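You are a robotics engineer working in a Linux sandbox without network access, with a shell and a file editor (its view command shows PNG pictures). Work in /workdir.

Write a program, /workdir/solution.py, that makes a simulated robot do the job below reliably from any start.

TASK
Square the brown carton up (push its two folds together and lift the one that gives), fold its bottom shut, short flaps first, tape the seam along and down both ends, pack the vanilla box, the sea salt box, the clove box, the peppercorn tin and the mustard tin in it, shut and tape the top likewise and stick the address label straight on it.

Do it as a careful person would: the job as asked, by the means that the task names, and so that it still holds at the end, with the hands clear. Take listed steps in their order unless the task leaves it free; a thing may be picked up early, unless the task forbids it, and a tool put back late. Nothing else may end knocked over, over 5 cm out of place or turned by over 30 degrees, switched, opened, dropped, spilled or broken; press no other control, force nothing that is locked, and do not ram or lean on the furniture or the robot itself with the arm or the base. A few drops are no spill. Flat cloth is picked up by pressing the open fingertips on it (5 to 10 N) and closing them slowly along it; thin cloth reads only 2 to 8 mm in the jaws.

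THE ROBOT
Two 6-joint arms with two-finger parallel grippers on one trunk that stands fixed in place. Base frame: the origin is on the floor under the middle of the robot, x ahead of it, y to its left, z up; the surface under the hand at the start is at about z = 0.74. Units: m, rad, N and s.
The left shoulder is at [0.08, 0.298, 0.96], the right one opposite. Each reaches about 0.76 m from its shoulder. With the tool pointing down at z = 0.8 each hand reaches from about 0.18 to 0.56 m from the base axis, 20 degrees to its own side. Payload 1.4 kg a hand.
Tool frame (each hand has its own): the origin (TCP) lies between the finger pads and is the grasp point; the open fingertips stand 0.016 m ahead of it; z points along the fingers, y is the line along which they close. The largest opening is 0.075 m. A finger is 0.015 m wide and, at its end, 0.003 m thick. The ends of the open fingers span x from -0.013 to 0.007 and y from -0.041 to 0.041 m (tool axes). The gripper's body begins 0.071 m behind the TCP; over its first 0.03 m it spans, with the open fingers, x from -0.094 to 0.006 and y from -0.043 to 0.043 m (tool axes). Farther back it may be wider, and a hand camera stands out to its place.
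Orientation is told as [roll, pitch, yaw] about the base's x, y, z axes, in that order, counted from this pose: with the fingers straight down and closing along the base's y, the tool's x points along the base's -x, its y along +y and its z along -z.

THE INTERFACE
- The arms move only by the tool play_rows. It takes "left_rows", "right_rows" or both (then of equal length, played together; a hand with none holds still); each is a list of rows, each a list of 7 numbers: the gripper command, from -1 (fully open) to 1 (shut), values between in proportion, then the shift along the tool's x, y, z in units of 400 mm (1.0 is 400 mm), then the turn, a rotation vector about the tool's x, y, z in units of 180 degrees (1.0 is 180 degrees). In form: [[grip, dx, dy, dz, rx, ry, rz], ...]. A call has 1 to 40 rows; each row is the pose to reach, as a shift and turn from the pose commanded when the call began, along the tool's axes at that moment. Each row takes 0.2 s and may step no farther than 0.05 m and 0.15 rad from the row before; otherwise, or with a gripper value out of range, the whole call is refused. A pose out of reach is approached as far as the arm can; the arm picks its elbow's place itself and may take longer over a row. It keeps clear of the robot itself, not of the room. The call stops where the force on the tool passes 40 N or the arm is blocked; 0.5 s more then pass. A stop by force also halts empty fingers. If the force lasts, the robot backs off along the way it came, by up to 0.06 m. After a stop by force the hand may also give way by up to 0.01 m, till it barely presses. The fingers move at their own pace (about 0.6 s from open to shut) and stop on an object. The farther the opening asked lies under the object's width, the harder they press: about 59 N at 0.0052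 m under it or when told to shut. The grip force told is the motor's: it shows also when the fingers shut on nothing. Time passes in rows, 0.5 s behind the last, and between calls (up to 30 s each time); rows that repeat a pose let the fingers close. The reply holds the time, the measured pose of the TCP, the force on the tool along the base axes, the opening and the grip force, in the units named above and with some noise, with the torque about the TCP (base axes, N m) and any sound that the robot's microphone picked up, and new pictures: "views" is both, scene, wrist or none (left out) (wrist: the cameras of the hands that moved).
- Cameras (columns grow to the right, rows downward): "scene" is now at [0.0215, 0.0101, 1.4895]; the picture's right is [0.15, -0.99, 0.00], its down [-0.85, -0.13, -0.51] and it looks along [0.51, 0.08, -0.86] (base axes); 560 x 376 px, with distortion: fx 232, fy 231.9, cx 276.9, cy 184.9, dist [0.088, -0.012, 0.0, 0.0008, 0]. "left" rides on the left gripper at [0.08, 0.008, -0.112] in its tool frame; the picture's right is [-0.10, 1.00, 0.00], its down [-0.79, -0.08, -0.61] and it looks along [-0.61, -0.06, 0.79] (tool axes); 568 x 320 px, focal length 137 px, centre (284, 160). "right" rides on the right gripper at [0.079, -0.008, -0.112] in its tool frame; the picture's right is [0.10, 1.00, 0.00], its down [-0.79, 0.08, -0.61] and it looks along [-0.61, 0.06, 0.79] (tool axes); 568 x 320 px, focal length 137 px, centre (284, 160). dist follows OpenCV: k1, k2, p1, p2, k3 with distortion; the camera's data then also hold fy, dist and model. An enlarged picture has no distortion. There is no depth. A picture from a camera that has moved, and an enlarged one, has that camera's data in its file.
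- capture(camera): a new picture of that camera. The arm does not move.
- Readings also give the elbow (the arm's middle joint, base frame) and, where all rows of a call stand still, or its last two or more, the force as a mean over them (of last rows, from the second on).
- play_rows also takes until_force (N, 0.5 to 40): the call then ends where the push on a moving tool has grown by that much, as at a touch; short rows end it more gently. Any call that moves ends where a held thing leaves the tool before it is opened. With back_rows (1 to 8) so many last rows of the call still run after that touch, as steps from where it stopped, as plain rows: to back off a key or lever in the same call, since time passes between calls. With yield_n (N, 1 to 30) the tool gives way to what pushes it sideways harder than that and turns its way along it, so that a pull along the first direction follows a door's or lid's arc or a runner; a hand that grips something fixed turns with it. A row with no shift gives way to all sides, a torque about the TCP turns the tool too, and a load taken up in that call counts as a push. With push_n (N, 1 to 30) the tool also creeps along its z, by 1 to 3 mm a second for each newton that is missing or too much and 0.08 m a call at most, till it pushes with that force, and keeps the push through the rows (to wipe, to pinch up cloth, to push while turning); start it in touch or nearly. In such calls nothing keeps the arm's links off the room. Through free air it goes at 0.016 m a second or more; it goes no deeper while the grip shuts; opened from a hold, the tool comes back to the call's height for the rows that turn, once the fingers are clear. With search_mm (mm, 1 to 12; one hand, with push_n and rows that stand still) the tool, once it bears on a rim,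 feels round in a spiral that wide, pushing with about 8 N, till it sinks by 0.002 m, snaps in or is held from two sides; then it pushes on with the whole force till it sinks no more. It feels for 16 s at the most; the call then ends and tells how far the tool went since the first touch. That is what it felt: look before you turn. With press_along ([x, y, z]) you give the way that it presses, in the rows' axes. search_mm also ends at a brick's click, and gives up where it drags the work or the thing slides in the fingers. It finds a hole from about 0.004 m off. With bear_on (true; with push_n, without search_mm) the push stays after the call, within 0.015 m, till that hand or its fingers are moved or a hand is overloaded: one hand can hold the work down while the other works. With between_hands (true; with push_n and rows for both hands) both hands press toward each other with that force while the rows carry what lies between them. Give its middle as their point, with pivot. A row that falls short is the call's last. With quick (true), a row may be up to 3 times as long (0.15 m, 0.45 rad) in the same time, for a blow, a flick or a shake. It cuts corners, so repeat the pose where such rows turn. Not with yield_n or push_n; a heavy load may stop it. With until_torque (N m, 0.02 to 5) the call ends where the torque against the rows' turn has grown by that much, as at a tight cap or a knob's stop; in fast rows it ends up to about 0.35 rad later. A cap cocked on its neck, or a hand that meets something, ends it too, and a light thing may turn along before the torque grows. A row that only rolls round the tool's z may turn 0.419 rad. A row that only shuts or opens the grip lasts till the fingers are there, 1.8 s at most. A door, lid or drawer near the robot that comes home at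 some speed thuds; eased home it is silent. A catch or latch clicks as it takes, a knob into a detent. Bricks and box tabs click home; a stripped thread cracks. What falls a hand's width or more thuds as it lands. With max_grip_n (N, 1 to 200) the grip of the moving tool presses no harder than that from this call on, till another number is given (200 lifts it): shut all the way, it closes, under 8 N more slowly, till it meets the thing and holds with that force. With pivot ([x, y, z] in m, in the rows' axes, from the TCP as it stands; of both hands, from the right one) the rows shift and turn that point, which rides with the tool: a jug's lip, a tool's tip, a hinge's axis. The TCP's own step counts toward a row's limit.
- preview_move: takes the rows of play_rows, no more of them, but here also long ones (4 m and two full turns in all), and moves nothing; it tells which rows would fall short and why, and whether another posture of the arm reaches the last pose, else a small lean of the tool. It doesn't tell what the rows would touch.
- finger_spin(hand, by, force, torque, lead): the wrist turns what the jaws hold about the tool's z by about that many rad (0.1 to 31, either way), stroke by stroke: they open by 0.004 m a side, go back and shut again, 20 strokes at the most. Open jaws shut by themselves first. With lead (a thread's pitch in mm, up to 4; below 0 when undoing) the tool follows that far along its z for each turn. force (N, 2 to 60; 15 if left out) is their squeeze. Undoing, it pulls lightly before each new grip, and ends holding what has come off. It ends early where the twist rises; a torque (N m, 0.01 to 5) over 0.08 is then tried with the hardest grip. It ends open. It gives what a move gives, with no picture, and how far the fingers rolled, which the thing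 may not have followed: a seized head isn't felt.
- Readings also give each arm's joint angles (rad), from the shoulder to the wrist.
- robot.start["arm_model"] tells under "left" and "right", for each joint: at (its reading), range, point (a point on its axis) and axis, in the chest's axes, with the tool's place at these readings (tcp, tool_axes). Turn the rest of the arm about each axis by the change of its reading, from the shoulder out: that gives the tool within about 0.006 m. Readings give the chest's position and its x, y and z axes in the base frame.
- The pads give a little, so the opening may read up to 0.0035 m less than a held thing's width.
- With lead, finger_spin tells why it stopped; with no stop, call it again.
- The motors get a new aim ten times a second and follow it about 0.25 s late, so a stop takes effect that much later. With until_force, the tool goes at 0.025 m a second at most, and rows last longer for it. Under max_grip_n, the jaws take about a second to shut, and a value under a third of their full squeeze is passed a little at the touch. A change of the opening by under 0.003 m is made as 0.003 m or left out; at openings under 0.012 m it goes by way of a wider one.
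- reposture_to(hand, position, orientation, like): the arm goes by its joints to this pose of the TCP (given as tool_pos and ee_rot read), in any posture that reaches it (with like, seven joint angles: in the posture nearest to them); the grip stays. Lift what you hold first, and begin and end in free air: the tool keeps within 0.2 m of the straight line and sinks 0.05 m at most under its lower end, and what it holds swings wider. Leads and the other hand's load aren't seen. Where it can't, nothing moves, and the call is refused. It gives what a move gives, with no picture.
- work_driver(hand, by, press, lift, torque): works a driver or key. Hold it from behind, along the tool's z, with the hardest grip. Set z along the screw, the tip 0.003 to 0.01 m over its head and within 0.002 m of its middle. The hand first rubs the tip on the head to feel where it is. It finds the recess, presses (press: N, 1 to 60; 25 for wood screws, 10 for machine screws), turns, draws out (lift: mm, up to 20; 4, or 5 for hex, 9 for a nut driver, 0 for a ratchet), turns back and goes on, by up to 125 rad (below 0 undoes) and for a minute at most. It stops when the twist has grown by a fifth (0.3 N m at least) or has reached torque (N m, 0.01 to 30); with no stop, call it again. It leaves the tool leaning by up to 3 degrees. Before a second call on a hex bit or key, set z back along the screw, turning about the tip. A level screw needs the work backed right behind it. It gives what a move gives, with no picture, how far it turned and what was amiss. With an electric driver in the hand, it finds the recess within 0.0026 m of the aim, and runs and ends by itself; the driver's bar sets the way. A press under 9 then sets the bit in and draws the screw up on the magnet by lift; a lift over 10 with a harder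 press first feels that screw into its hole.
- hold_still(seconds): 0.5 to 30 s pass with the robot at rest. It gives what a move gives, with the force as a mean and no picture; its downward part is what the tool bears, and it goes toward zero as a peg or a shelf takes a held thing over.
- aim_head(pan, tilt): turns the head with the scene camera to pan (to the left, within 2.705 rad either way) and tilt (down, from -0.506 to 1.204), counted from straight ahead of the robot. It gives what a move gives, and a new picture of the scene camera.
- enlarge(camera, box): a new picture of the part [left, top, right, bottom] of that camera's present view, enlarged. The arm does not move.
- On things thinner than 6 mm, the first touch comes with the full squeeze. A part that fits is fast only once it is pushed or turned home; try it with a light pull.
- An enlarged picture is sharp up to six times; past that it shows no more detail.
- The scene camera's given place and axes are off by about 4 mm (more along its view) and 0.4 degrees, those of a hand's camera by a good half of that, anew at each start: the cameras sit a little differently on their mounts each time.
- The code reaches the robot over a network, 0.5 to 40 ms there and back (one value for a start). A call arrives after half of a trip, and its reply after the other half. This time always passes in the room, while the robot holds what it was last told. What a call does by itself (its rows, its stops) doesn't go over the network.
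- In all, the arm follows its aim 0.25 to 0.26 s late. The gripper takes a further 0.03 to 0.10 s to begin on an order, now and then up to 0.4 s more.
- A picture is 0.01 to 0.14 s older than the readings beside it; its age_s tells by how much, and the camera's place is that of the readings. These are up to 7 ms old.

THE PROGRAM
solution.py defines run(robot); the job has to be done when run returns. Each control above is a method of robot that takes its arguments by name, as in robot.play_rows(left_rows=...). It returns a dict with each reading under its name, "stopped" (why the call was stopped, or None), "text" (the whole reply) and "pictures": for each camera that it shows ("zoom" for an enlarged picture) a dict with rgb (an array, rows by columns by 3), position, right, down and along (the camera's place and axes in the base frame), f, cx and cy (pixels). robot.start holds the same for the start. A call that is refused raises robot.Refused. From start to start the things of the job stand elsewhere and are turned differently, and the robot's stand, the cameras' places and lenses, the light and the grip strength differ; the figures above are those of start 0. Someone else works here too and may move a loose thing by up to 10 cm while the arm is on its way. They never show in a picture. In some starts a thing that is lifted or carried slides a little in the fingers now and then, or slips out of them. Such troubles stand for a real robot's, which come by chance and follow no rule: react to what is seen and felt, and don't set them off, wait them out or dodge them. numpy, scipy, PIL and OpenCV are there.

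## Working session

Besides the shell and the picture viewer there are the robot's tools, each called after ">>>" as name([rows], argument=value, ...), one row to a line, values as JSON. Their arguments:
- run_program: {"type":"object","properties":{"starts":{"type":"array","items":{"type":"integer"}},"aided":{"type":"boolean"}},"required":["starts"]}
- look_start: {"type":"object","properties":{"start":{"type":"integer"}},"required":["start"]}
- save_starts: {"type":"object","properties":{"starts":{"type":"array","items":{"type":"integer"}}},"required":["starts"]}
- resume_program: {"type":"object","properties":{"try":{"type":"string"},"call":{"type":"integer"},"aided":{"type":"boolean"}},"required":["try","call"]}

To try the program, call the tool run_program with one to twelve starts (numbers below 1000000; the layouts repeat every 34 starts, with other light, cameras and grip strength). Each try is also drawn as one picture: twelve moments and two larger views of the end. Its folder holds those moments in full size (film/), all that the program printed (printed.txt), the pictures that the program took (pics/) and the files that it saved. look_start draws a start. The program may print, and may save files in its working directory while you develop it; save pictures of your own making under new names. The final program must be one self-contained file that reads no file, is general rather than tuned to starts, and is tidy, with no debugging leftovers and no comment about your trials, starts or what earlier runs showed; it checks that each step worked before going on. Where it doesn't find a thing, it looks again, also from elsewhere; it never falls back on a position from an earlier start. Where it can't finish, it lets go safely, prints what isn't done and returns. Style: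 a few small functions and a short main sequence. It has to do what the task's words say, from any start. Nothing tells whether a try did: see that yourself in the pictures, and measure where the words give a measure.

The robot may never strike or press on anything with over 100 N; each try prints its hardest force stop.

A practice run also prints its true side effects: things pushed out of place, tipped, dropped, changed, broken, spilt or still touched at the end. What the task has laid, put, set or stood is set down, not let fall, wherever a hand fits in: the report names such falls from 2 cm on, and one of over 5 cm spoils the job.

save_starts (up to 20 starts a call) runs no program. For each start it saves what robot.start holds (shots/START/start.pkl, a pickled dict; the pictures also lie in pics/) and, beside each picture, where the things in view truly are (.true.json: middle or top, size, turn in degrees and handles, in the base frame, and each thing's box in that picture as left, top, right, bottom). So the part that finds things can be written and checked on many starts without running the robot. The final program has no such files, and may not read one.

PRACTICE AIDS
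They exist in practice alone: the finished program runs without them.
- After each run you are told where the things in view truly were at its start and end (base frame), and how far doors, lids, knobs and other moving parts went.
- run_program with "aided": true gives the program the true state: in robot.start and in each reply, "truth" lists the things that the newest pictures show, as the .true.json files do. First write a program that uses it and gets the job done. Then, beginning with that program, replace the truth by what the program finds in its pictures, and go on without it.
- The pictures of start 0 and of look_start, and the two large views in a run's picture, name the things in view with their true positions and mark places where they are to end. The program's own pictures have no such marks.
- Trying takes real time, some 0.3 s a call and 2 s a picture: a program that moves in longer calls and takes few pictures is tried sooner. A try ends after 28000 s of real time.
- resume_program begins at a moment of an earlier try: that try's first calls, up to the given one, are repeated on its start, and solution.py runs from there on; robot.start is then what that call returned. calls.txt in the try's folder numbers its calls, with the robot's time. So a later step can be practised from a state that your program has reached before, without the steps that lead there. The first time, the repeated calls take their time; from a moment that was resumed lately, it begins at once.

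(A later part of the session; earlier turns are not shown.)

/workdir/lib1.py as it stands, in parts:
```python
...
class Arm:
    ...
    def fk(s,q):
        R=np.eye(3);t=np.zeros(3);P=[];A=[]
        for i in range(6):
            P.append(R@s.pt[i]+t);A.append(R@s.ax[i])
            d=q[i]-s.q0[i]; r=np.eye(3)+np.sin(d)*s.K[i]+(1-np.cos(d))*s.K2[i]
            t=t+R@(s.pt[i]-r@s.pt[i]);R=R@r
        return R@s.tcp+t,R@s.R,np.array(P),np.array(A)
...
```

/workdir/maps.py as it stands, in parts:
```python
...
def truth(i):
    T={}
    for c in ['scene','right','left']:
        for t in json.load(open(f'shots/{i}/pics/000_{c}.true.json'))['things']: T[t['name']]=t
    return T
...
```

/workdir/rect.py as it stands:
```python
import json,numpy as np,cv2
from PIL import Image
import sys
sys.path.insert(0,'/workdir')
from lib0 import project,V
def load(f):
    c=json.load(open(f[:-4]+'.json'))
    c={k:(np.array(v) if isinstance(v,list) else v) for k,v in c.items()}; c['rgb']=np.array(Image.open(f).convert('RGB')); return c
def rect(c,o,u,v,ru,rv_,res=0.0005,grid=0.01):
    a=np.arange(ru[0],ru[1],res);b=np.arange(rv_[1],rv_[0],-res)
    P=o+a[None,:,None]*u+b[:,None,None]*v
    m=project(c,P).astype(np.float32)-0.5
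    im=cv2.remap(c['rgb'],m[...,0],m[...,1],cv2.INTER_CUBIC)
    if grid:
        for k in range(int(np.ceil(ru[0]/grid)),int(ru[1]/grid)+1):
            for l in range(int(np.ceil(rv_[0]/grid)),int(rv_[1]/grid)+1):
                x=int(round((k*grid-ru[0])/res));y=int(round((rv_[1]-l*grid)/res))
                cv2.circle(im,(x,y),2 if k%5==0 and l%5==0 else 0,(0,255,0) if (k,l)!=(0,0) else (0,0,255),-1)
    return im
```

```bash
cd /workdir; cat maps.py | head -30; python -c "
import pickle,numpy as np
np.set_printoptions(precision=4,suppress=True,linewidth=200)
from lib1 import *
for i in (0,30):
  s=pickle.load(open('shots/%d/start.pkl'%i,'rb'))
  if i==0: print(s.keys()); print(s['arm_model']['left'])
  for side in ('left','right'):
    a=Arm(s,side); p,R,P,A=a.fk(np.array([0,0,0,0,np.pi/2,0.])); print(side,p,R.round(3).tolist(),'\n',np.c_[P,A],a.lim.T)
"
```

```text
from rect import *
import pickle
def truth(i):
    T={}
    for c in ['scene','right','left']:
        for t in json.load(open(f'shots/{i}/pics/000_{c}.true.json'))['things']: T[t['name']]=t
    return T
if __name__=='__main__':
  ims=[]
  for i in range(34):
    c=pickle.load(open(f'shots/{i}/start.pkl','rb'))['pictures']['scene']; T=truth(i)
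    res=.004
    im=rect(c,V(0,0,.74),V(0,-1,0),V(1,0,0),(-.6,.6),(.1,.9),res=res,grid=0); im=(255*(im/255)**.7).astype('u1')
    px=lambda p:np.stack([(-p[...,1]+.6)/res,(.9-p[...,0])/res],-1).round().astype(np.int32)
    def box(c,s,y,col):
        a=y*np.pi/180;u=V(np.cos(a),np.sin(a));v=V(-u[1],u[0])
        cv2.polylines(im,[px(np.array([V(*c[:2])+u*s[0]/2*i+v*s[1]/2*j for i,j in((1,1),(1,-1),(-1,-1),(-1,1))]))],True,col)
    for n,t in T.items():
        if ('box' in n or 'tin' in n or 'gun' in n): box(t['centre'],t['size'],t['yaw'],(0,255,255))
    t=T['address label'];a=t['yaw']*np.pi/180; box(V(*t['centre'][:2])+.026*V(-np.sin(a),np.cos(a)),(.12,.118),t['yaw'],(255,0,255))
    t=T['brown carton inside'];a=t['yaw']*np.pi/180; box(V(*t['top'][:2])+.045*V(-np.sin(a),np.cos(a))+.075*V(np.cos(a),np.sin(a)),(.36,.252),t['yaw'],(255,255,0))
    cv2.circle(im,tuple(px(V(.42,0))),2,(255,0,0),-1); cv2.putText(im,str(i),(3,16),0,.6,(255,255,0),2)
    ims.append(im)
  ims+=[0*im]*2
  Image.fromarray(np.vstack([np.hstack(ims[6*k:6*k+6]) for k in range(6)])).save('pics/a.png')
dict_keys(['stopped', 'text', 'clock', 'left_tool_pos', 'left_ee_rot', 'left_wrist_force', 'left_torque', 'left_width', 'left_finger_force', 'left_joint angles', 'left_elbow', 'right_tool_pos', 'right_ee_rot', 'right_wrist_force', 'right_torque', 'right_width', 'right_finger_force', 'right_joint angles', 'right_elbow', 'chest position', 'chest axes', 'head pan, tilt', 'pictures', 'arm_model'])
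{'at': [0.08029, -0.01484, 0.0, 1.63677, 1.51652, 1.5769, 0.07994], 'range': [[-2.58309, 3.01942], [-1.53589, 2.05949], [0.0, 0.0], [0.03491, 3.05433], [-1.53589, 1.53589], [0.03491, 3.10669], [-2.05949, 2.05949]], 'point': [[0.06, 0.3, -0.0409], [0.0799, 0.2984, 0.0], [0.0799, 0.2984, 0.0], [0.076, 0.2987, 0.264], [0.323, 0.2788, 0.3114], [0.3626, 0.2756, 0.2375], [0.3233, 0.279, 0.2021]], 'axis': [[0.0, 0.0, -1.0], [0.0803, 0.9968, 0.0], [0.0, 0.0, 0.0], [0.0803, 0.9968, 0.0], [0.0803, 0.9968, 0.0], [0.9968, -0.0803, 0.0032], [-0.0037, -0.0059, 1.0]], 'slides': [False, False, False, False, False, False, False], 'tcp': [0.2798, 0.2798, 0.0709], 'tool_axes': [[-1.0, 0.0003, -0.0037], [0.0003, 1.0, 0.0059], [0.0037, 0.0059, -1.0]]}
left [0.064  0.3    1.7095] [[1.0, -0.0, -0.0], [0.0, 1.0, 0.0], [0.0, -0.0, 1.0]] 
 [[ 0.06    0.3     0.9192  0.      0.     -1.    ]
 [ 0.0799  0.3     0.9601 -0.0003  1.      0.    ]
 [ 0.08    0.3     1.2241 -0.0003  1.      0.    ]
 [ 0.0199  0.3     1.4692 -0.0003  1.      0.    ]
 [-0.0195  0.3     1.5432 -1.     -0.0003 -0.0001]
 [ 0.02    0.3     1.5785  0.0001 -0.0001 -1.    ]] [[-2.5831 -1.5359  0.0349 -1.5359  0.0349 -2.0595]
 [ 3.0194  2.0595  3.0543  1.5359  3.1067  2.0595]]
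right [ 0.0642 -0.3     1.7094] [[1.0, -0.0, -0.0], [0.0, 1.0, 0.0], [0.0, -0.0, 1.0]] 
 [[ 0.0602 -0.3     0.9192  0.      0.      1.    ]
 [ 0.0802 -0.3     0.9601 -0.0003  1.      0.    ]
 [ 0.0802 -0.2999  1.2241 -0.0003  1.     -0.    ]
 [ 0.0202 -0.3     1.4691 -0.0003  1.      0.    ]
 [-0.0193 -0.3     1.5431  1.      0.0003  0.0001]
 [ 0.0201 -0.3     1.5784 -0.0001  0.      1.    ]] [[-2.5831 -1.5359  0.0349 -1.5359  0.0349 -2.0595]
 [ 3.0194  2.0595  3.0543  1.5359  3.1067  2.0595]]
left [0.0641 0.3    1.7094] [[1.0, -0.0, 0.0], [0.0, 1.0, 0.0], [-0.0, -0.0, 1.0]] 
 [[ 0.06    0.3     0.9191  0.      0.     -1.    ]
 [ 0.08    0.2999  0.96    0.      1.      0.    ]
 [ 0.08    0.3     1.224   0.      1.      0.    ]
 [ 0.02    0.2999  1.4691  0.      1.     -0.    ]
 [-0.0194  0.3     1.5431 -1.      0.      0.    ]
 [ 0.02    0.3     1.5784 -0.0001 -0.     -1.    ]] [[-2.5831 -1.5359  0.0349 -1.5359  0.0349 -2.0595]
 [ 3.0194  2.0595  3.0543  1.5359  3.1067  2.0595]]
right [ 0.0642 -0.3     1.7093] [[1.0, 0.0, 0.0], [-0.0, 1.0, -0.0], [-0.0, 0.0, 1.0]] 
 [[ 0.06   -0.3     0.9191  0.      0.      1.    ]
 [ 0.08   -0.3     0.96   -0.      1.      0.    ]
 [ 0.08   -0.3     1.224  -0.      1.      0.    ]
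 [ 0.02   -0.2999  1.469  -0.      1.      0.    ]
 [-0.0194 -0.2999  1.5431  1.      0.     -0.0002]
 [ 0.0201 -0.3     1.5783  0.0002 -0.0001  1.    ]] [[-2.5831 -1.5359  0.0349 -1.5359  0.0349 -2.0595]
 [ 3.0194  2.0595  3.0543  1.5359  3.1067  2.0595]]
```

```bash
mkdir -p /workdir/src && cd /workdir && cat > src/a_motion.py <<'EOF'
import cv2
import numpy as np
from scipy.spatial.transform import Rotation

X, Y, Z = np.eye(3)
DEG = np.pi / 180
DOWN = np.diag([-1.0, 1.0, -1.0])
OPEN, SHUT = 0.075, 0.0


class Failed(Exception):
    """A step that could not be done."""


# ---------------------------------------------------------------- geometry

def vec(*values):
    return np.array(values, float)


def unit(v):
    return v / np.linalg.norm(v, axis=-1, keepdims=True)


def turn(axis, angle):
    """Rotation matrices about a unit axis, by angles in radians."""
    k = np.cross(np.eye(3), axis)
    angle = np.asarray(angle, float)[..., None, None]
    return np.eye(3) + np.sin(angle) * k + (1 - np.cos(angle)) * (k @ k)


def rx(degrees):
    return turn(X, np.multiply(degrees, DEG))


def ry(degrees):
    return turn(Y, np.multiply(degrees, DEG))


def rz(degrees):
    return turn(Z, np.multiply(degrees, DEG))


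def rotvec(R):
    return Rotation.from_matrix(R).as_rotvec()


def apply(R, v):
    return (R @ np.asarray(v, float)[..., None])[..., 0]


def wrap(degrees, period=360):
    return (degrees + period / 2) % period - period / 2


# ---------------------------------------------------------------- arms

LINKS = np.array([[0.02, 0, 0], [0, 0, 0.264], [-0.06, 0, 0.245], [0, 0, 0.074], [0, 0, 0], [0.044, 0, 0.1663]])
AXES = (Z, Y, Y, Y, X, Z)
LOW = vec(-2.0, -1.53, 0.4, -1.535, -1.535, -2.059)
HIGH = vec(2.0, 2.05, 3.05, 1.535, 1.535, 2.059)
STIFFNESS = vec(80, 80, 80, 10, 10, 10)
STICTION = vec(0.008, 0.012, 0.006, 0.006, 0.005, 0.005)


def forward(base, q):
    """Tool place and axes, and the joints' places and axes, for joint angles q (..., 6)."""
    p, R, places, axes = np.broadcast_to(base, q.shape[:-1] + (3,)), np.eye(3), [], []
    for i, (axis, link) in enumerate(zip(AXES, LINKS)):
        R = R @ turn(axis, q[..., i])
        places.append(p)
        axes.append(R @ axis)
        p = p + R @ link
    return p, R, np.stack(places, -2), np.stack(axes, -2)


def inverse(base, p, R):
    """Joint angles for tool poses, and how far (rad) they stay inside their limits."""
    wrist = p - R @ LINKS[5] - base
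    q1 = np.arctan2(wrist[..., 1], wrist[..., 0])
    M = turn(Z, -q1) @ R
    pitch = np.arctan2(M[..., 0, 2], M[..., 2, 2])
    r = np.hypot(wrist[..., 0], wrist[..., 1]) - LINKS[0, 0] - LINKS[3, 2] * np.sin(pitch)
    z = wrist[..., 2] - LINKS[3, 2] * np.cos(pitch)
    upper, fore = np.linalg.norm(LINKS[1:3], axis=1)
    cosine = (r * r + z * z - upper ** 2 - fore ** 2) / (2 * upper * fore)
    elbow = np.arccos(np.clip(cosine, -1, 1))
    q2 = np.arctan2(r, z) - np.arctan2(fore * np.sin(elbow), upper + fore * np.cos(elbow))
    q3 = elbow - np.arctan2(LINKS[2, 0], LINKS[2, 2])
    q4 = wrap(pitch - q2 - q3, 2 * np.pi)
    q5 = np.arcsin(np.clip(-M[..., 1, 2], -1, 1))
    q = np.stack([q1, q2, q3, q4, q5, np.arctan2(M[..., 1, 0], M[..., 1, 1])], -1)
    return q, np.minimum(np.minimum(q - LOW, HIGH - q).min(-1), 3 * (1 - cosine) - 0.04)


class Hand:
    """One arm: where it is, where it is meant to be, and the command that makes up for its softness."""

    def __init__(self, side, reading):
        self.side, self.sign = side, 1 if side == 'left' else -1
        self.base = vec(0.06, 0.3 * self.sign, 0.96)
        self.tip, self.push, self.opening = np.zeros(3), np.zeros(3), OPEN
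        self.mass, self.centre = 0.0, np.zeros(3)
        self.bias, self.heading = np.zeros(6), np.zeros(6)
        self.read(reading)
        self.goal = self.command = self.q

    def read(self, reading):
        R = Rotation.from_euler('xyz', reading[self.side + '_ee_rot']).as_matrix() @ DOWN
        self.q = inverse(self.base, np.array(reading[self.side + '_tool_pos']), R)[0]
        self.width = reading[self.side + '_width']

    def pose(self, q=None):
        """Place of the working point (tip), and the tool's axes."""
        p, R = forward(self.base, self.q if q is None else q)[:2]
        return p + R @ self.tip, R

    def solve(self, p, R):
        return inverse(self.base, p - R @ self.tip, R)

    def give(self, q, point, force):
        """How far a force at a point of the tool bends the joints."""
        p, R, places, axes = forward(self.base, q)
        return apply(np.cross(axes, (p + R @ point)[..., None, :] - places), force) / STIFFNESS

    def aim(self, q, push, heading):
        """The command under which the arm rests at q and pushes with that force."""
        lead = self.give(q, self.centre, 9.81 * self.mass * Z) + self.give(q, self.tip, push)
        return np.clip(q + lead + self.bias + 0.7 * STICTION * heading, LOW + 0.005, HIGH - 0.005)

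    def force(self):
        """The force with which the tip pushes, from how far the joints are bent."""
        bend = self.command - self.aim(self.q, np.zeros(3), np.zeros(6))
        model = np.array([self.give(self.q, self.tip, axis) for axis in np.eye(3)]).T
        return np.linalg.lstsq(model / STICTION[:, None], bend / STICTION, rcond=None)[0]


def way(p=None, R=None, **more):
    """A waypoint: tip place p and axes R, or joint angles q; opening, push (N) and rows are optional."""
    return dict(p=p, R=R, **more)


class Body:
    """Moves the two hands through waypoints."""

    def __init__(self, robot):
        self.robot = robot
        self.left, self.right = self.hands = Hand('left', robot.start), Hand('right', robot.start)

    def note(self, reply):
        for hand in self.hands:
            hand.read(reply)
        return reply

    def steps(self, hand, start, point, count):
        """Joint angles, pushes and openings on the way from one state to a waypoint."""
        q0, push0, opening = start
        t = np.arange(1, count + 1)[:, None] / count
        if 'q' in point:
            q = q0 + t * (point['q'] - q0)
        else:
            (p0, R0), (p1, R1) = hand.pose(q0), self.end(hand, q0, point)
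            q, margin = hand.solve(p0 + t * (p1 - p0), Rotation.from_rotvec(t * rotvec(R1 @ R0.T)).as_matrix() @ R0)
            if margin.min() < -0.02:
                raise Failed('the %s hand cannot reach %s' % (hand.side, p1.round(3)))
        pushes = push0 + t * (np.asarray(point.get('push', push0)) - push0)
        return [(a, b, point.get('opening', opening)) for a, b in zip(q, pushes)]

    @staticmethod
    def end(hand, q0, point):
        p, R = hand.pose(point.get('q', q0))
        return (p if point['p'] is None else np.asarray(point['p'], float)), (R if point['R'] is None else point['R'])

    def rows_needed(self, hand, start, point, speed):
        (p0, R0), (p1, R1) = hand.pose(start[0]), self.end(hand, start[0], point)
        swing = np.abs(point['q'] - start[0]).max() if 'q' in point else 0
        angle = max(swing, np.linalg.norm(rotvec(R1 @ R0.T)))
        change = np.linalg.norm(point.get('push', start[1]) - start[1])
        rows = max(np.linalg.norm(p1 - p0) / (0.2 * speed), angle / min(0.12, 0.05 + speed), change / 3)
        return max(int(np.ceil(rows - 1e-6)), point.get('rows', 1))

    def move(self, routes, speed=0.2, **options):
        """Take each hand through its waypoints, in step with the other. Tells why it stopped, if it did."""
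        routes = {h: r if isinstance(r, list) else [r] for h, r in routes.items()}
        states = {h: [(h.goal, h.push, h.opening)] for h in routes}
        for i in range(max(map(len, routes.values()))):
            points = {h: r[i] if i < len(r) else way() for h, r in routes.items()}
            count = max(self.rows_needed(h, states[h][-1], points[h], speed) for h in routes)
            for h in routes:
                states[h] += self.steps(h, states[h][-1], points[h], count)
        frames = [{h: (h.command, h.heading, *states[h][0]) for h in routes}]
        for i in range(1, len(next(iter(states.values())))):
            frame = {}
            for h in routes:
                q, push, opening = states[h][i]
                heading = np.clip(frames[-1][h][1] + (q - states[h][i - 1][0]) / 0.006, -1, 1)
                frame[h] = (h.aim(q, push, heading), heading, q, push, opening)
            frames += self.fill(frames[-1], frame)
        return self.play(frames[1:], options)

    @staticmethod
    def fill(before, after):
        """The frames that lead to the next one within the step limits of a row."""
        count = 1
        for h in after:
            (p0, R0), (p1, R1) = forward(h.base, before[h][0])[:2], forward(h.base, after[h][0])[:2]
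            count = max(count, int(max(np.linalg.norm(p1 - p0) / 0.046, np.linalg.norm(rotvec(R1 @ R0.T)) / 0.135)) + 1)
        return [{h: (before[h][0] + (after[h][0] - before[h][0]) * k / count, *after[h][1:]) for h in after}
                for k in range(1, count + 1)]

    def play(self, frames, options):
        while frames:
            rows = {}
            for h in frames[0]:
                p0, R0 = forward(h.base, h.command)[:2]
                p, R = forward(h.base, np.array([f[h][0] for f in frames[:40]]))[:2]
                grip = [1 - 2 * f[h][4] / OPEN for f in frames[:40]]
                rows[h] = np.column_stack([grip, (p - p0) @ R0 / 0.4, rotvec(R0.T @ R) / np.pi])
            far = np.any([(np.abs(r[:, 1:4]).max(1) > 0.98) | (np.linalg.norm(r[:, 4:], axis=1) > 0.9) for r in rows.values()], 0)
            count = int(np.argmax(far)) if far.any() else len(far)
            reply = self.note(self.robot.play_rows(**{h.side + '_rows': r[:count].tolist() for h, r in rows.items()}, **options))
            for h in rows:
                h.command, h.heading, h.goal, h.push, h.opening = frames[count - 1][h]
                if reply['stopped']:
                    h.command, h.goal, h.push = h.q, h.q, np.zeros(3)
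            if reply['stopped']:
                return reply['stopped']
            frames = frames[count:]

    def settle(self, *hands):
        """In free air: learn how far the joints rest off their aim, and go to the aim once more."""
        routes = {}
        for h in hands:
            h.bias = h.bias + h.command - h.aim(h.q, h.push, h.heading)
            routes[h], h.goal = way(q=h.goal, rows=2), h.q
        return self.move(routes)
EOF
cat > src/dev.py <<'EOF'

# ---------------------------------------------------------------- dev only
import pickle, os, sys, json, time
from PIL import Image
np.set_printoptions(precision=4, suppress=True, linewidth=200)
V = vec
class Spy:
    """counts calls, keeps truth"""
    def __init__(s, robot):
        s._r = robot; s.start = robot.start; s.Refused = robot.Refused; s.n = 0; s.truth = {}; s.last = robot.start; s.eat(robot.start); s.log=[]
    def eat(s, r):
        if r.get('truth') is not None: s.truth = {t['name']: t for t in r['truth']}
        if 'clock' in r: s.last = r
    def __getattr__(s, name):
        f = getattr(s._r, name)
        def g(**kw):
            r = f(**kw); s.n += 1; s.eat(r)
            if r.get('stopped'): print('STOP', s.n, name, r['stopped'])
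            snd = [l for l in r.get('text', '').split('\n') if 'sound' in l.lower() or 'heard' in l.lower()]
            if snd: print('SOUND', s.n, snd)
            return r
        return g
def project(c, P):
    P = np.asarray(P, float) - c['position']; z = P @ c['along']; x = P @ c['right'] / z; y = P @ c['down'] / z
    if c.get('dist') is not None:
        k1, k2, p1, p2, k3 = c['dist']; r = x*x + y*y; g = 1 + r*(k1 + r*(k2 + r*k3))
        x, y = x*g + 2*p1*x*y + p2*(r + 2*x*x), y*g + p1*(r + 2*y*y) + 2*p2*x*y
    return np.stack([c['cx'] + c['f']*x, c['cy'] + c.get('fy', c['f'])*y], -1)
def boxat(c, P, r):
    u = project(c, P); k = c['f']*r/((np.asarray(P) - c['position']) @ c['along']); H, W = c['rgb'].shape[:2]
    return [int(v) for v in (max(0, u[0] - k*W/H), max(0, u[1] - k), min(W, u[0] + k*W/H), min(H, u[1] + k))]
def savepic(name, p):
    Image.fromarray(p['rgb']).save(name + '.png'); pickle.dump({k: v for k, v in p.items() if k != 'rgb'}, open(name + '.cam', 'wb'))
def tr(b):
    out = []
    for n, t in b.robot.truth.items():
        if n == 'brown carton': out.append('C%s y%s t%s' % (str(t['centre']).replace(' ', ''), t['yaw'], t['tilt']))
        elif n.startswith('brown carton') and 'now' in t and (abs(t['now']) > .5 or 'wall' in n): out.append(''.join(w[0] for w in n.split()[2:]) + ':%g' % t['now'])
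    return ' '.join(sorted(out))
def snap(b, name, P=V(.42, 0, .84), r=.2):
    p = b.robot.enlarge(camera='scene', box=boxat(b.scene, P, r))['pictures']['zoom']; savepic(name, p); print(name, tr(b)); return p
def cap(b, name, cam):
    p = b.robot.capture(camera=cam)['pictures'][cam]; savepic(name, p); return p
def show(b, tag='', hs='LR'):
    for n in hs:
        h = b.left if n == 'L' else b.right; p, R = h.pose(); pt, Rt = h.pose(h.goal)
        print(tag, n, p.round(3), 'e', ((p - pt)*1e3).round(0), (rotvec(R @ Rt.T)/DEG).round(0), 'F', h.force().round(0), 'w%.4f' % h.width)
def checkpoint(b, name):
    spy = b.robot; b.robot = None
    pickle.dump((spy.n, pack(b)), open('ck_%s.pkl' % name, 'wb')); b.robot = spy
    print('CHECKPOINT', name, 'call', spy.n, 't=%.0f' % spy.last['clock'])
def pack(o, memo=None):
    memo = {} if memo is None else memo
    if type(o).__name__ in globals() and hasattr(o, '__dict__') and not isinstance(o, type):
        if id(o) in memo: return ('__ref', id(o))
        memo[id(o)] = 1; return ('__obj', type(o).__name__, id(o), {k: pack(v, memo) for k, v in o.__dict__.items()})
    if isinstance(o, dict): return {k: pack(v, memo) for k, v in o.items()}
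    if type(o) in (list, tuple): return type(o)(pack(v, memo) for v in o)
    return o
def unpack(o, memo):
    if isinstance(o, tuple) and o and isinstance(o[0], str) and o[0] == '__ref': return memo[o[1]]
    if isinstance(o, tuple) and o and isinstance(o[0], str) and o[0] == '__obj':
        x = memo[o[2]] = object.__new__(globals()[o[1]]); x.__dict__.update({k: unpack(v, memo) for k, v in o[3].items()}); return x
    if isinstance(o, dict): return {k: unpack(v, memo) for k, v in o.items()}
    if type(o) in (list, tuple): return type(o)(unpack(v, memo) for v in o)
    return o
def restore(robot, run, name):
    import glob
    n, o = pickle.load(open(glob.glob('/workdir/runs/%03d_*/ck_%s.pkl' % (run, name))[0], 'rb')); b = unpack(o, {})
    b.robot = Spy(robot); b.robot.n = n; return b
def begin(robot, cls=None):
    b = (cls or Body)(Spy(robot)); b.scene = robot.start['pictures']['scene']; return b
EOF
cat > mk.sh <<'EOF'
#!/bin/bash
cd /workdir; cat "$@" > solution.py; python -c "import ast;ast.parse(open('/workdir/solution.py').read())"
EOF
cat src/a_motion.py src/dev.py > t.py; cat >> t.py <<'EOF'
for i in (0,5,30):
    s=pickle.load(open('shots/%d/start.pkl'%i,'rb'))
    for side in ('left','right'):
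        h=Hand(side,s); print(h.q, np.array(s[side+'_joint angles'])[[0,1,3,4,5,6]], h.pose()[0]-s[side+'_tool_pos'])
EOF
python t.py; python -c "
from maps import *
for n,t in truth(30).items(): print(n,{k:v for k,v in t.items() if k not in ('name','box')})"
```

```text
[-0.0791 -0.0164  1.6379  1.5165 -0.0053 -0.0791] [ 0.08  -0.014  1.637  1.517  1.578  0.08 ] [0. 0. 0.]
[ 0.7832  0.325   1.3371  1.4738 -0.0029  0.7742] [0.784 0.326 1.335 1.475 1.567 0.773] [ 0. -0. -0.]
[ 0.8565  0.3991  1.4363  1.2956 -0.0092  0.8526] [-0.855  0.4    1.436  1.297  1.58  -0.852] [-0. -0.  0.]
[-0.3559  0.1156  1.8143  1.2169  0.0116 -0.3559] [-0.358  0.115  1.817  1.215  1.581 -0.356] [ 0. -0.  0.]
[ 0.6212  0.0797  1.7281  1.3299 -0.0107  0.6172] [-0.621  0.08   1.728  1.33   1.581 -0.62 ] [-0.  0.  0.]
[ 0.3615  0.3492  1.5079  1.2785 -0.0074  0.3615] [0.361 0.349 1.506 1.279 1.564 0.361] [-0. -0.  0.]
brown carton {'centre': [0.441, -0.007, 0.742], 'size': [0.21, 0.101, 0.004], 'yaw': -90.0, 'tilt': 0, 'foot_top_z': [0.74, 0.743]}
vanilla box {'centre': [0.63, 0.241, 0.753], 'size': [0.115, 0.032, 0.026], 'yaw': 88.0, 'tilt': 0, 'foot_top_z': [0.74, 0.766]}
brown carton inside {'top': [0.396, -0.007, 0.818], 'size': [0.198, 0.138], 'yaw': -90.0}
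sea salt box {'centre': [0.624, 0.038, 0.76], 'size': [0.066, 0.046, 0.04], 'yaw': -25.0, 'tilt': 0, 'foot_top_z': [0.74, 0.78]}
clove box {'centre': [0.67, -0.112, 0.758], 'size': [0.06, 0.042, 0.036], 'yaw': -67.0, 'tilt': 0, 'foot_top_z': [0.74, 0.776]}
peppercorn tin {'centre': [0.475, 0.169, 0.76], 'size': [0.053, 0.053, 0.04], 'yaw': 166.0, 'tilt': 0, 'foot_top_z': [0.74, 0.78]}
mustard tin {'centre': [0.38, 0.342, 0.76], 'size': [0.053, 0.053, 0.04], 'yaw': 124.0, 'tilt': 0, 'foot_top_z': [0.74, 0.78]}
address label {'centre': [0.6, -0.375, 0.815], 'size': [0.076, 0.114, 0.0], 'yaw': -90.0, 'tilt': 0, 'foot_top_z': [0.814, 0.816]}
brown carton back bottom flap {'centre': [0.352, -0.157, 0.751], 'handles': [[0.322, -0.191, 0.751]], 'moves': 'turns', 'axis': [0.0, -1.0, 0.0], 'pivot': [0.39, -0.157, 0.751], 'now': 0.0, 'shut_open': [90.0, 0.0]}
brown carton back wall {'centre': [0.441, -0.157, 0.751], 'moves': 'turns', 'axis': [-1.0, 0.0, 0.0], 'pivot': [0.44, -0.262, 0.749], 'now': 178.0, 'shut_open': [90.0, 0.0]}
brown carton back top flap {'centre': [0.529, -0.157, 0.751], 'handles': [[0.559, -0.157, 0.751]], 'moves': 'turns', 'axis': [0.0, 1.0, 0.0], 'pivot': [0.491, -0.157, 0.751], 'now': 0.0, 'shut_open': [90.0, 0.0]}
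brown carton front bottom flap {'centre': [0.352, -0.007, 0.742], 'handles': [[0.322, 0.027, 0.742]], 'moves': 'turns', 'axis': [0.0, 1.0, 0.0], 'pivot': [0.39, -0.007, 0.742], 'now': 0.0, 'shut_open': [90.0, 0.0]}
brown carton left bottom flap {'centre': [0.356, 0.023, 0.748], 'handles': [[0.326, -0.001, 0.749]], 'moves': 'turns', 'axis': [0.0, -1.0, 0.03], 'pivot': [0.394, 0.023, 0.748], 'now': 0.0, 'shut_open': [90.0, 0.0]}
brown carton left wall {'centre': [0.441, 0.023, 0.748], 'moves': 'turns', 'axis': [-1.0, 0.0, 0.0], 'pivot': [0.441, -0.052, 0.749], 'now': 2.0, 'shut_open': [90.0, 0.0]}
brown carton left top flap {'centre': [0.526, 0.023, 0.748], 'handles': [[0.556, 0.023, 0.748]], 'moves': 'turns', 'axis': [0.0, 1.0, -0.03], 'pivot': [0.488, 0.023, 0.748], 'now': 0.0, 'shut_open': [90.0, 0.0]}
label feeder {'centre': [0.626, -0.375, 0.777], 'size': [0.12, 0.118, 0.075], 'yaw': -90.0, 'tilt': 0, 'foot_top_z': [0.74, 0.815]}
```

```bash
cd /workdir; cat > src/x_sq.py <<'EOF'

def T(b, n): return b.robot.truth[n]
def wall(b):
    for n, x in b.robot.truth.items():
        if n.endswith('left wall') or n.endswith('right wall'): return x['now']
def shift_item(b, h, p, to, yaw=0, pitch=-10):
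    R = rz(yaw) @ ry(pitch) @ DOWN; h.tip = np.zeros(3)
    b.move({h: way(V(*p, .86), R, opening=OPEN)}); b.settle(h)
    b.move({h: [way(V(*p, .764)), way(opening=SHUT, rows=4)]}, .1)
    b.move({h: [way(V(*p, .85)), way(V(*to, .85)), way(V(*to, .765)), way(opening=OPEN, rows=4), way(V(*to, .88))]}, .15)
def square(b, x=.441, y=-.007):
    L, R = b.left, b.right
    RL = rx(-40) @ ry(-15) @ DOWN; RR = rx(38) @ ry(-15) @ DOWN
    yl = y + .105; yr = y - .255
    L.tip = R.tip = V(-.003, 0, .016)
    b.move({L: way((x + .005, yl + .016, .86), RL, opening=0), R: way((x + .005, yr - .016, .86), RR, opening=0)})
    b.move({L: way((x + .005, yl + .016, .77)), R: way((x + .005, yr - .016, .77))}, .1); b.settle(L, R); show(b)
    b.move({L: way((x + .005, yl + .016, .74), push=(0, 0, -2)), R: way((x + .005, yr - .016, .74), push=(0, 0, -2))}, .05); show(b)
    zl = L.pose()[0][2]; zr = R.pose()[0][2] + .004
    snap(b, 'a0', V(x, y - .05, .8))
    b.move({L: way((x, yl + .002, zl), push=(0, -2, -2)), R: way((x, yr - .014, zr), push=(0, 0, 0))}, .03)
    b.move({R: way((x, yr - .003, zr), push=(0, 3, 0))}, .03); show(b); print(tr(b))
    for F, z in ((8, .0), (8, .02), (12, .02), (16, .02), (22, .025)):
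        s = z/.36
        b.move({L: way(push=(0, -F, F*s - 1)), R: way((x, yr - .003, zr + z), push=(0, F, -F*s + .5))}, .03); print(F, z, tr(b)); show(b)
        if wall(b) > 5: break
    def wp(th, F):
        f = V(x, y - .108 - .152*np.cos(th*DEG), zr + .152*np.sin(th*DEG)); d = unit(V(x, yl, zr) - f)
        return way(f, push=F*d), way(push=-F*d*Y - 2*Z)
    def arc(ths):
        w = [wp(t, F) for t, F in ths]; b.move({R: [x[0] for x in w], L: [x[1] for x in w]}); show(b); print(tr(b))
    arc([(11, F - 3), (12, F - 6), (14, 7), (17, 6), (20, 5), (24, 4)])
    arc([(t, 3) for t in range(28, 61, 4)])
    arc([(t, 3) for t in range(62, 91, 4)])
    return arc
EOF
cat > src/e5.py <<'EOF'
def run(robot):
    b = begin(robot); L, R = b.hands
    shift_item(b, L, (.475, .169), (.47, .42))
    arc = square(b); checkpoint(b, 'sq')
    snap(b, 'a1', V(.44, -.03, .83))
    b.move({L: way(push=(0, 0, 0)), R: way(R.pose()[0] + V(0, -.02, .02), push=(0, 0, 0))}, .02); print(tr(b))
    b.move({R: way(R.pose()[0] + V(0, -.05, .03))}, .05); print(tr(b))
    snap(b, 'a2', V(.44, -.03, .83))
    b.robot.hold_still(seconds=20); print(tr(b))
EOF
./mk.sh src/a_motion.py src/dev.py src/x_sq.py src/e5.py
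```

```text
(no output)
```

>>> run_program(starts=[30], aided=true)

```text
start 30: the program ran to its end; ended at 63 s after 24 calls; force stops 1, the hardest at 40 N; side effects: none; picture: runs/016_start30/film.png
truly, at the start (base frame, m): brown carton middle [0.441, -0.007, 0.742], turned -90.0 degrees; vanilla box middle [0.63, 0.241, 0.753], turned 88.0 degrees; brown carton inside top [0.396, -0.007, 0.818], turned -90.0 degrees; sea salt box middle [0.624, 0.038, 0.76], turned -25.0 degrees; clove box middle [0.67, -0.112, 0.758], turned -67.0 degrees; peppercorn tin middle [0.475, 0.169, 0.76], turned 166.0 degrees; mustard tin middle [0.38, 0.342, 0.76], turned 124.0 degrees; address label middle [0.6, -0.375, 0.815], turned -90.0 degrees; brown carton back bottom flap middle [0.352, -0.157, 0.751], turned to 0.0 degrees (shut 90.0, open 0.0); brown carton back wall middle [0.441, -0.157, 0.751], turned to 178.0 degrees (shut 90.0, open 0.0); brown carton back top flap middle [0.529, -0.157, 0.751], turned to 0.0 degrees (shut 90.0, open 0.0); brown carton front bottom flap middle [0.352, -0.007, 0.742], turned to 0.0 degrees (shut 90.0, open 0.0); brown carton left bottom flap middle [0.356, 0.023, 0.748], turned to 0.0 degrees (shut 90.0, open 0.0); brown carton left wall middle [0.441, 0.023, 0.748], turned to 2.0 degrees (shut 90.0, open 0.0); brown carton left top flap middle [0.526, 0.023, 0.748], turned to 0.0 degrees (shut 90.0, open 0.0); label feeder middle [0.626, -0.375, 0.777], turned -90.0 degrees
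truly, at the end (base frame, m): brown carton middle [0.46, -0.001, 0.742], turned -74.0 degrees; vanilla box middle [0.63, 0.241, 0.753], turned 88.0 degrees; brown carton inside top [0.417, -0.013, 0.818], turned -74.0 degrees; sea salt box middle [0.625, 0.038, 0.76], turned -26.0 degrees; clove box middle [0.67, -0.112, 0.758], turned -67.0 degrees; peppercorn tin middle [0.4, 0.203, 0.76], turned 164.0 degrees; mustard tin middle [0.38, 0.342, 0.76], turned 124.0 degrees; address label middle [0.6, -0.375, 0.815], turned -90.0 degrees; brown carton left wall middle [0.452, 0.028, 0.748], turned to 2.0 degrees (shut 90.0, open 0.0); brown carton left top flap middle [0.534, 0.051, 0.749], turned to -0.7 degrees (shut 90.0, open 0.0); brown carton left bottom flap middle [0.37, 0.005, 0.748], turned to -0.3 degrees (shut 90.0, open 0.0); brown carton front top flap middle [0.546, 0.023, 0.742], turned to 0.9 degrees (shut 90.0, open 0.0); brown carton front bottom flap middle [0.375, -0.025, 0.742], turned to 0.7 degrees (shut 90.0, open 0.0); brown carton right bottom flap middle [0.427, -0.197, 0.745], turned to 0.9 degrees (shut 90.0, open 0.0); brown carton back wall middle [0.5, -0.145, 0.751], turned to 178.0 degrees (shut 90.0, open 0.0); brown carton back bottom flap middle [0.415, -0.169, 0.751], turned to -0.8 degrees (shut 90.0, open 0.0)
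truly, parts that move: brown carton back bottom flap turns from 90 (shut) to 0 (open) degrees: 0 at the start, -0.8 to 0 on the way, -0.8 at the end; brown carton back wall turns from 90 (shut) to 0 (open) degrees: 178 at the start, 177.9 to 178 on the way, 178 at the end; brown carton back top flap turns from 90 (shut) to 0 (open) degrees: 0 at the start, 0 to 0 on the way, 0 at the end; brown carton front bottom flap turns from 90 (shut) to 0 (open) degrees: 0 at the start, 0 to 0.7 on the way, 0.7 at the end; brown carton left bottom flap turns from 90 (shut) to 0 (open) degrees: 0 at the start, -0.3 to 0 on the way, -0.3 at the end; brown carton left wall turns from 90 (shut) to 0 (open) degrees: 2 at the start, 2 to 2.1 on the way, 2 at the end; brown carton left top flap turns from 90 (shut) to 0 (open) degrees: 0 at the start, -0.7 to 0 on the way, -0.7 at the end; brown carton front top flap turns from 90 (shut) to 0 (open) degrees: 0 at the start, 0 to 0.9 on the way, 0.9 at the end
 3.] [-0.  1.  0.] F [ 1.  1. -3.] w0.0000
a0 C[0.441,-0.007,0.742] y-90.0 t0 bw:178 lw:2
STOP 10 play_rows stopped in row 3 (left hand): the force on the tool passed its limit at 40 N (the readings are from after the stop); the commanded pose is now the measured one
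 L [0.442 0.105 0.747] e [ 0.  5. -3.] [1. 0. 1.] F [ 0. -2. -1.] w0.0000
 R [ 0.436 -0.258  0.746] e [-5.  7. -1.] [1. 1. 1.] F [0. 1. 1.] w0.0000
C[0.443,-0.002,0.742] y-90.0 t0 bw:178 lw:2
8 0.0 C[0.443,-0.001,0.742] y-90.0 t0 bw:178 lw:2
 L [0.441 0.103 0.748] e [-0.  3. -2.] [1. 0. 1.] F [ 0. -9. -1.] w0.0000
 R [ 0.436 -0.256  0.747] e [-5.  9.  0.] [1. 1. 1.] F [0. 6. 2.] w0.0000
8 0.02 C[0.443,-0.002,0.747] y-91.0 t3 bw:178 lw:2
 L [0.441 0.103 0.748] e [-0.  3. -2.] [1. 0. 1.] F [ 0. -9. -1.] w0.0000
 R [ 0.434 -0.256  0.764] e [-7.  9. -2.] [1. 1. 1.] F [-1.  5.  3.] w0.0000
12 0.02 C[0.443,-0.002,0.748] y-91.0 t3 bw:178 lw:2
 L [0.441 0.102 0.749] e [-0.  2. -1.] [0. 0. 0.] F [  0. -13.  -1.] w0.0000
 R [ 0.434 -0.254  0.767] e [-7. 11.  0.] [2. 2. 1.] F [ 0. 10.  1.] w0.0000
16 0.02 C[0.443,-0.001,0.748] y-91.0 t3 bw:178 lw:2
 L [0.441 0.1   0.75 ] e [-0.  0. -1.] [0. 0. 0.] F [  0. -17.  -1.] w0.0000
 R [ 0.433 -0.253  0.767] e [-8. 12.  0.] [2. 2. 1.] F [-0. 13.  1.] w0.0000
22 0.025 C[0.443,-0.001,0.749] y-91.0 t4 bw:178 lw:2
 L [0.441 0.098 0.751] e [-1. -1.  0.] [ 0.  0. -0.] F [  0. -22.   0.] w0.0000
 R [ 0.431 -0.251  0.772] e [-10.  14.   0.] [2. 2. 1.] F [-0. 18.  2.] w0.0000
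 L [0.442 0.104 0.747] e [ 0.  4. -3.] [1. 0. 1.] F [ 0. -6. -3.] w0.0000
 R [ 0.438 -0.252  0.805] e [-3.  2. -4.] [0. 0. 1.] F [-0.  2.  1.] w0.0000
C[0.444,0.0,0.759] y-90.0 t10 bw:177.9 lw:2.1
 L [0.442 0.107 0.747] e [ 0.  7. -4.] [1. 1. 1.] F [ 1. -6. -4.] w0.0000
 R [ 0.453 -0.227  0.874] e [ 12. -36.  -5.] [-7. -3. -3.] F [ 0. 10. -2.] w0.0000
C[0.448,0.008,0.779] y-88.0 t21 bw:177.9 lw:2.1
 L [0.441 0.113 0.746] e [-0. 13. -4.] [2. 1. 2.] F [ 2. -8. -6.] w0.0000
 R [ 0.511 -0.188  0.918] e [ 70. -73.  19.] [-11. -15.  -9.] F [-2. 18. -9.] w0.0000
C[0.466,0.024,0.791] y-77.0 t28 bw:177.9 lw:2.1
CHECKPOINT sq call 19 t=34
a1 C[0.466,0.024,0.791] y-77.0 t28 bw:177.9 lw:2.1
C[0.46,-0.001,0.742] y-74.0 t0 bbf:-0.8 bw:178 fbf:0.7 ftf:0.9 ltf:-0.7 lw:2 rbf:0.9
C[0.46,-0.001,0.742] y-74.0 t0 bbf:-0.8 bw:178 fbf:0.7 ftf:0.9 ltf:-0.7 lw:2 rbf:0.9
a2 C[0.46,-0.001,0.742] y-74.0 t0 bbf:-0.8 bw:178 fbf:0.7 ftf:0.9 ltf:-0.7 lw:2
C[0.46,-0.001,0.742] y-74.0 t0 bbf:-0.8 bw:178 fbf:0.7 ftf:0.9 ltf:-0.7 lw:2
```

```bash
cd /workdir/runs/016*; head -8 printed.txt; cut -c1-260 calls.txt | head -14
```

```text
 L [0.445 0.114 0.769] e [-1.  0. -1.] [0. 0. 0.] F [ 0. -2. -1.] w0.0000
 R [ 0.444 -0.278  0.768] e [-2.  0. -2.] [0. 0. 0.] F [-0. -0.  1.] w0.0000
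 L [0.442 0.115 0.745] e [-4.  1.  5.] [-1.  1.  0.] F [ 2. -4. -6.] w0.0000
 R [ 0.44  -0.277  0.743] e [-6.  1.  3.] [-0.  1.  0.] F [ 1.  1. -3.] w0.0000
a0 C[0.441,-0.007,0.742] y-90.0 t0 bw:178 lw:2
STOP 10 play_rows stopped in row 3 (left hand): the force on the tool passed its limit at 40 N (the readings are from after the stop); the commanded pose is now the measured one
 L [0.442 0.105 0.747] e [ 0.  5. -3.] [1. 0. 1.] F [ 0. -2. -1.] w0.0000
 R [ 0.436 -0.258  0.746] e [-5.  7. -1.] [1. 1. 1.] F [0. 1. 1.] w0.0000
1 2.6 s play_rows
2 3.5 s play_rows
3 6.7 s play_rows
4 12.2 s play_rows
5 14.5 s play_rows
6 16.0 s play_rows
7 17.0 s play_rows
8 18.1 s play_rows
9 18.2 s enlarge
10 19.7 s play_rows
11 20.7 s play_rows
12 21.9 s play_rows
13 23.2 s play_rows
14 24.1 s play_rows
```

View /workdir/runs/016_start30/a0.png

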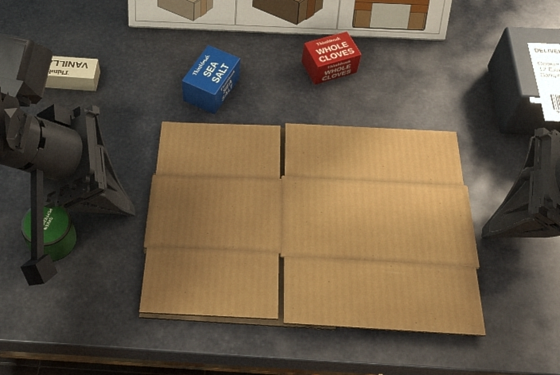

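```bash
cd /workdir; python - <<'EOF'
s=open('src/dev.py').read()
s=s.replace("r = f(**kw); s.n += 1; s.eat(r)\n","r = f(**kw); s.n += 1; s.eat(r)\n            open('replies.txt','a').write('#%d %s %s\\n'%(s.n,name,r.get('text','')[:1500].replace('\\n',' | ')))\n")
open('src/dev.py','w').write(s)
EOF
cat > src/x_sq.py <<'EOF'

def T(b, n): return b.robot.truth[n]
def wall(b):
    for n, x in b.robot.truth.items():
        if n.endswith('left wall') or n.endswith('right wall'): return x['now']
def shift_item(b, h, name, to, yaw=0, pitch=-10):
    R = rz(yaw) @ ry(pitch) @ DOWN; h.tip = np.zeros(3)
    for k in range(2):
        p = T(b, name)['centre'][:2]
        b.move({h: way(V(*p, .86), R, opening=OPEN)}); cap(b, 'w', h.side)
    b.settle(h)
    b.move({h: [way(V(*p, .764)), way(opening=SHUT, rows=4)]}, .1)
    b.move({h: [way(V(*p, .85)), way(V(*to, .85)), way(V(*to, .765)), way(opening=OPEN, rows=4), way(V(*to, .88))]}, .15)
def square(b, x=.441, y=-.007, rl=33, w=.009):
    L, R = b.left, b.right
    RL = rx(-rl) @ ry(-15) @ DOWN; RR = rx(38) @ ry(-15) @ DOWN
    yl = y + .105; yr = y - .255
    L.tip = V(.004, -.003, .016); R.tip = V(.004, .003 + w/2, .016)
    b.move({L: way((x + .005, yl + .012, .86), RL, opening=0), R: way((x + .005, yr - .012, .86), RR, opening=w)})
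    b.move({L: way((x + .005, yl + .012, .765)), R: way((x + .005, yr - .012, .77))}, .1); b.settle(L, R); show(b)
    b.move({L: way((x + .005, yl + .012, .742), push=(0, 0, -1)), R: way((x + .005, yr - .012, .747), push=(0, 0, -1))}, .05); show(b)
    zl = L.pose()[0][2]; zr = R.pose()[0][2]
    snap(b, 'a0', V(x, y - .05, .8))
    b.move({L: way((x, yl, zl), push=(0, -3, -1.5)), R: way((x, yr, zr), push=(0, 3, -1.5))}, .03); show(b); print(tr(b))
    snap(b, 'a0r', V(x, yr, .75), .04); snap(b, 'a0l', V(x, yl, .75), .04)
    for F, z in ((8, .0), (8, .015), (11, .015), (14, .015), (17, .015), (22, .02)):
        s = z/.36
        b.move({L: way(push=(0, -F, F*s - 1)), R: way((x, yr, zr + z), push=(0, F, -F*s + .5))}, .03); print(F, z, tr(b))
        if wall(b) > 4: break
    else: raise Failed('no')
    show(b)
    def wp(th, F):
        f = V(x, y - .105 - .15*np.cos(th*DEG), zr - .005 + .15*np.sin(th*DEG)); d = unit(V(x, yl, zl) - f)
        return way(f, push=F*d), way(push=-F*d*Y - 2*Z)
    def arc(ths):
        w = [wp(t, F) for t, F in ths]; b.move({R: [x[0] for x in w], L: [x[1] for x in w]}); show(b); print(tr(b))
    arc([(11, F - 1), (13, F - 3), (15, 7), (17, 6), (20, 5), (24, 4)])
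    arc([(t, 3) for t in range(28, 61, 4)])
    arc([(t, 3) for t in range(62, 91, 4)])
    return arc
EOF
cat > src/e5.py <<'EOF'
def run(robot):
    b = begin(robot); L, R = b.hands
    shift_item(b, L, 'peppercorn tin', (.47, .42))
    checkpoint(b, 'pre')
    arc = square(b); checkpoint(b, 'sq')
    snap(b, 'a1', V(.44, -.03, .83))
    b.move({L: way(push=(0, 0, 0)), R: way(R.pose()[0] + V(0, -.02, .02), push=(0, 0, 0))}, .02); print(tr(b))
    b.move({R: way(R.pose()[0] + V(0, -.05, .03))}, .05); print(tr(b))
    snap(b, 'a2', V(.44, -.03, .83))
    b.robot.hold_still(seconds=20); print(tr(b))
EOF
./mk.sh src/a_motion.py src/dev.py src/x_sq.py src/e5.py
```

```text
(no output)
```

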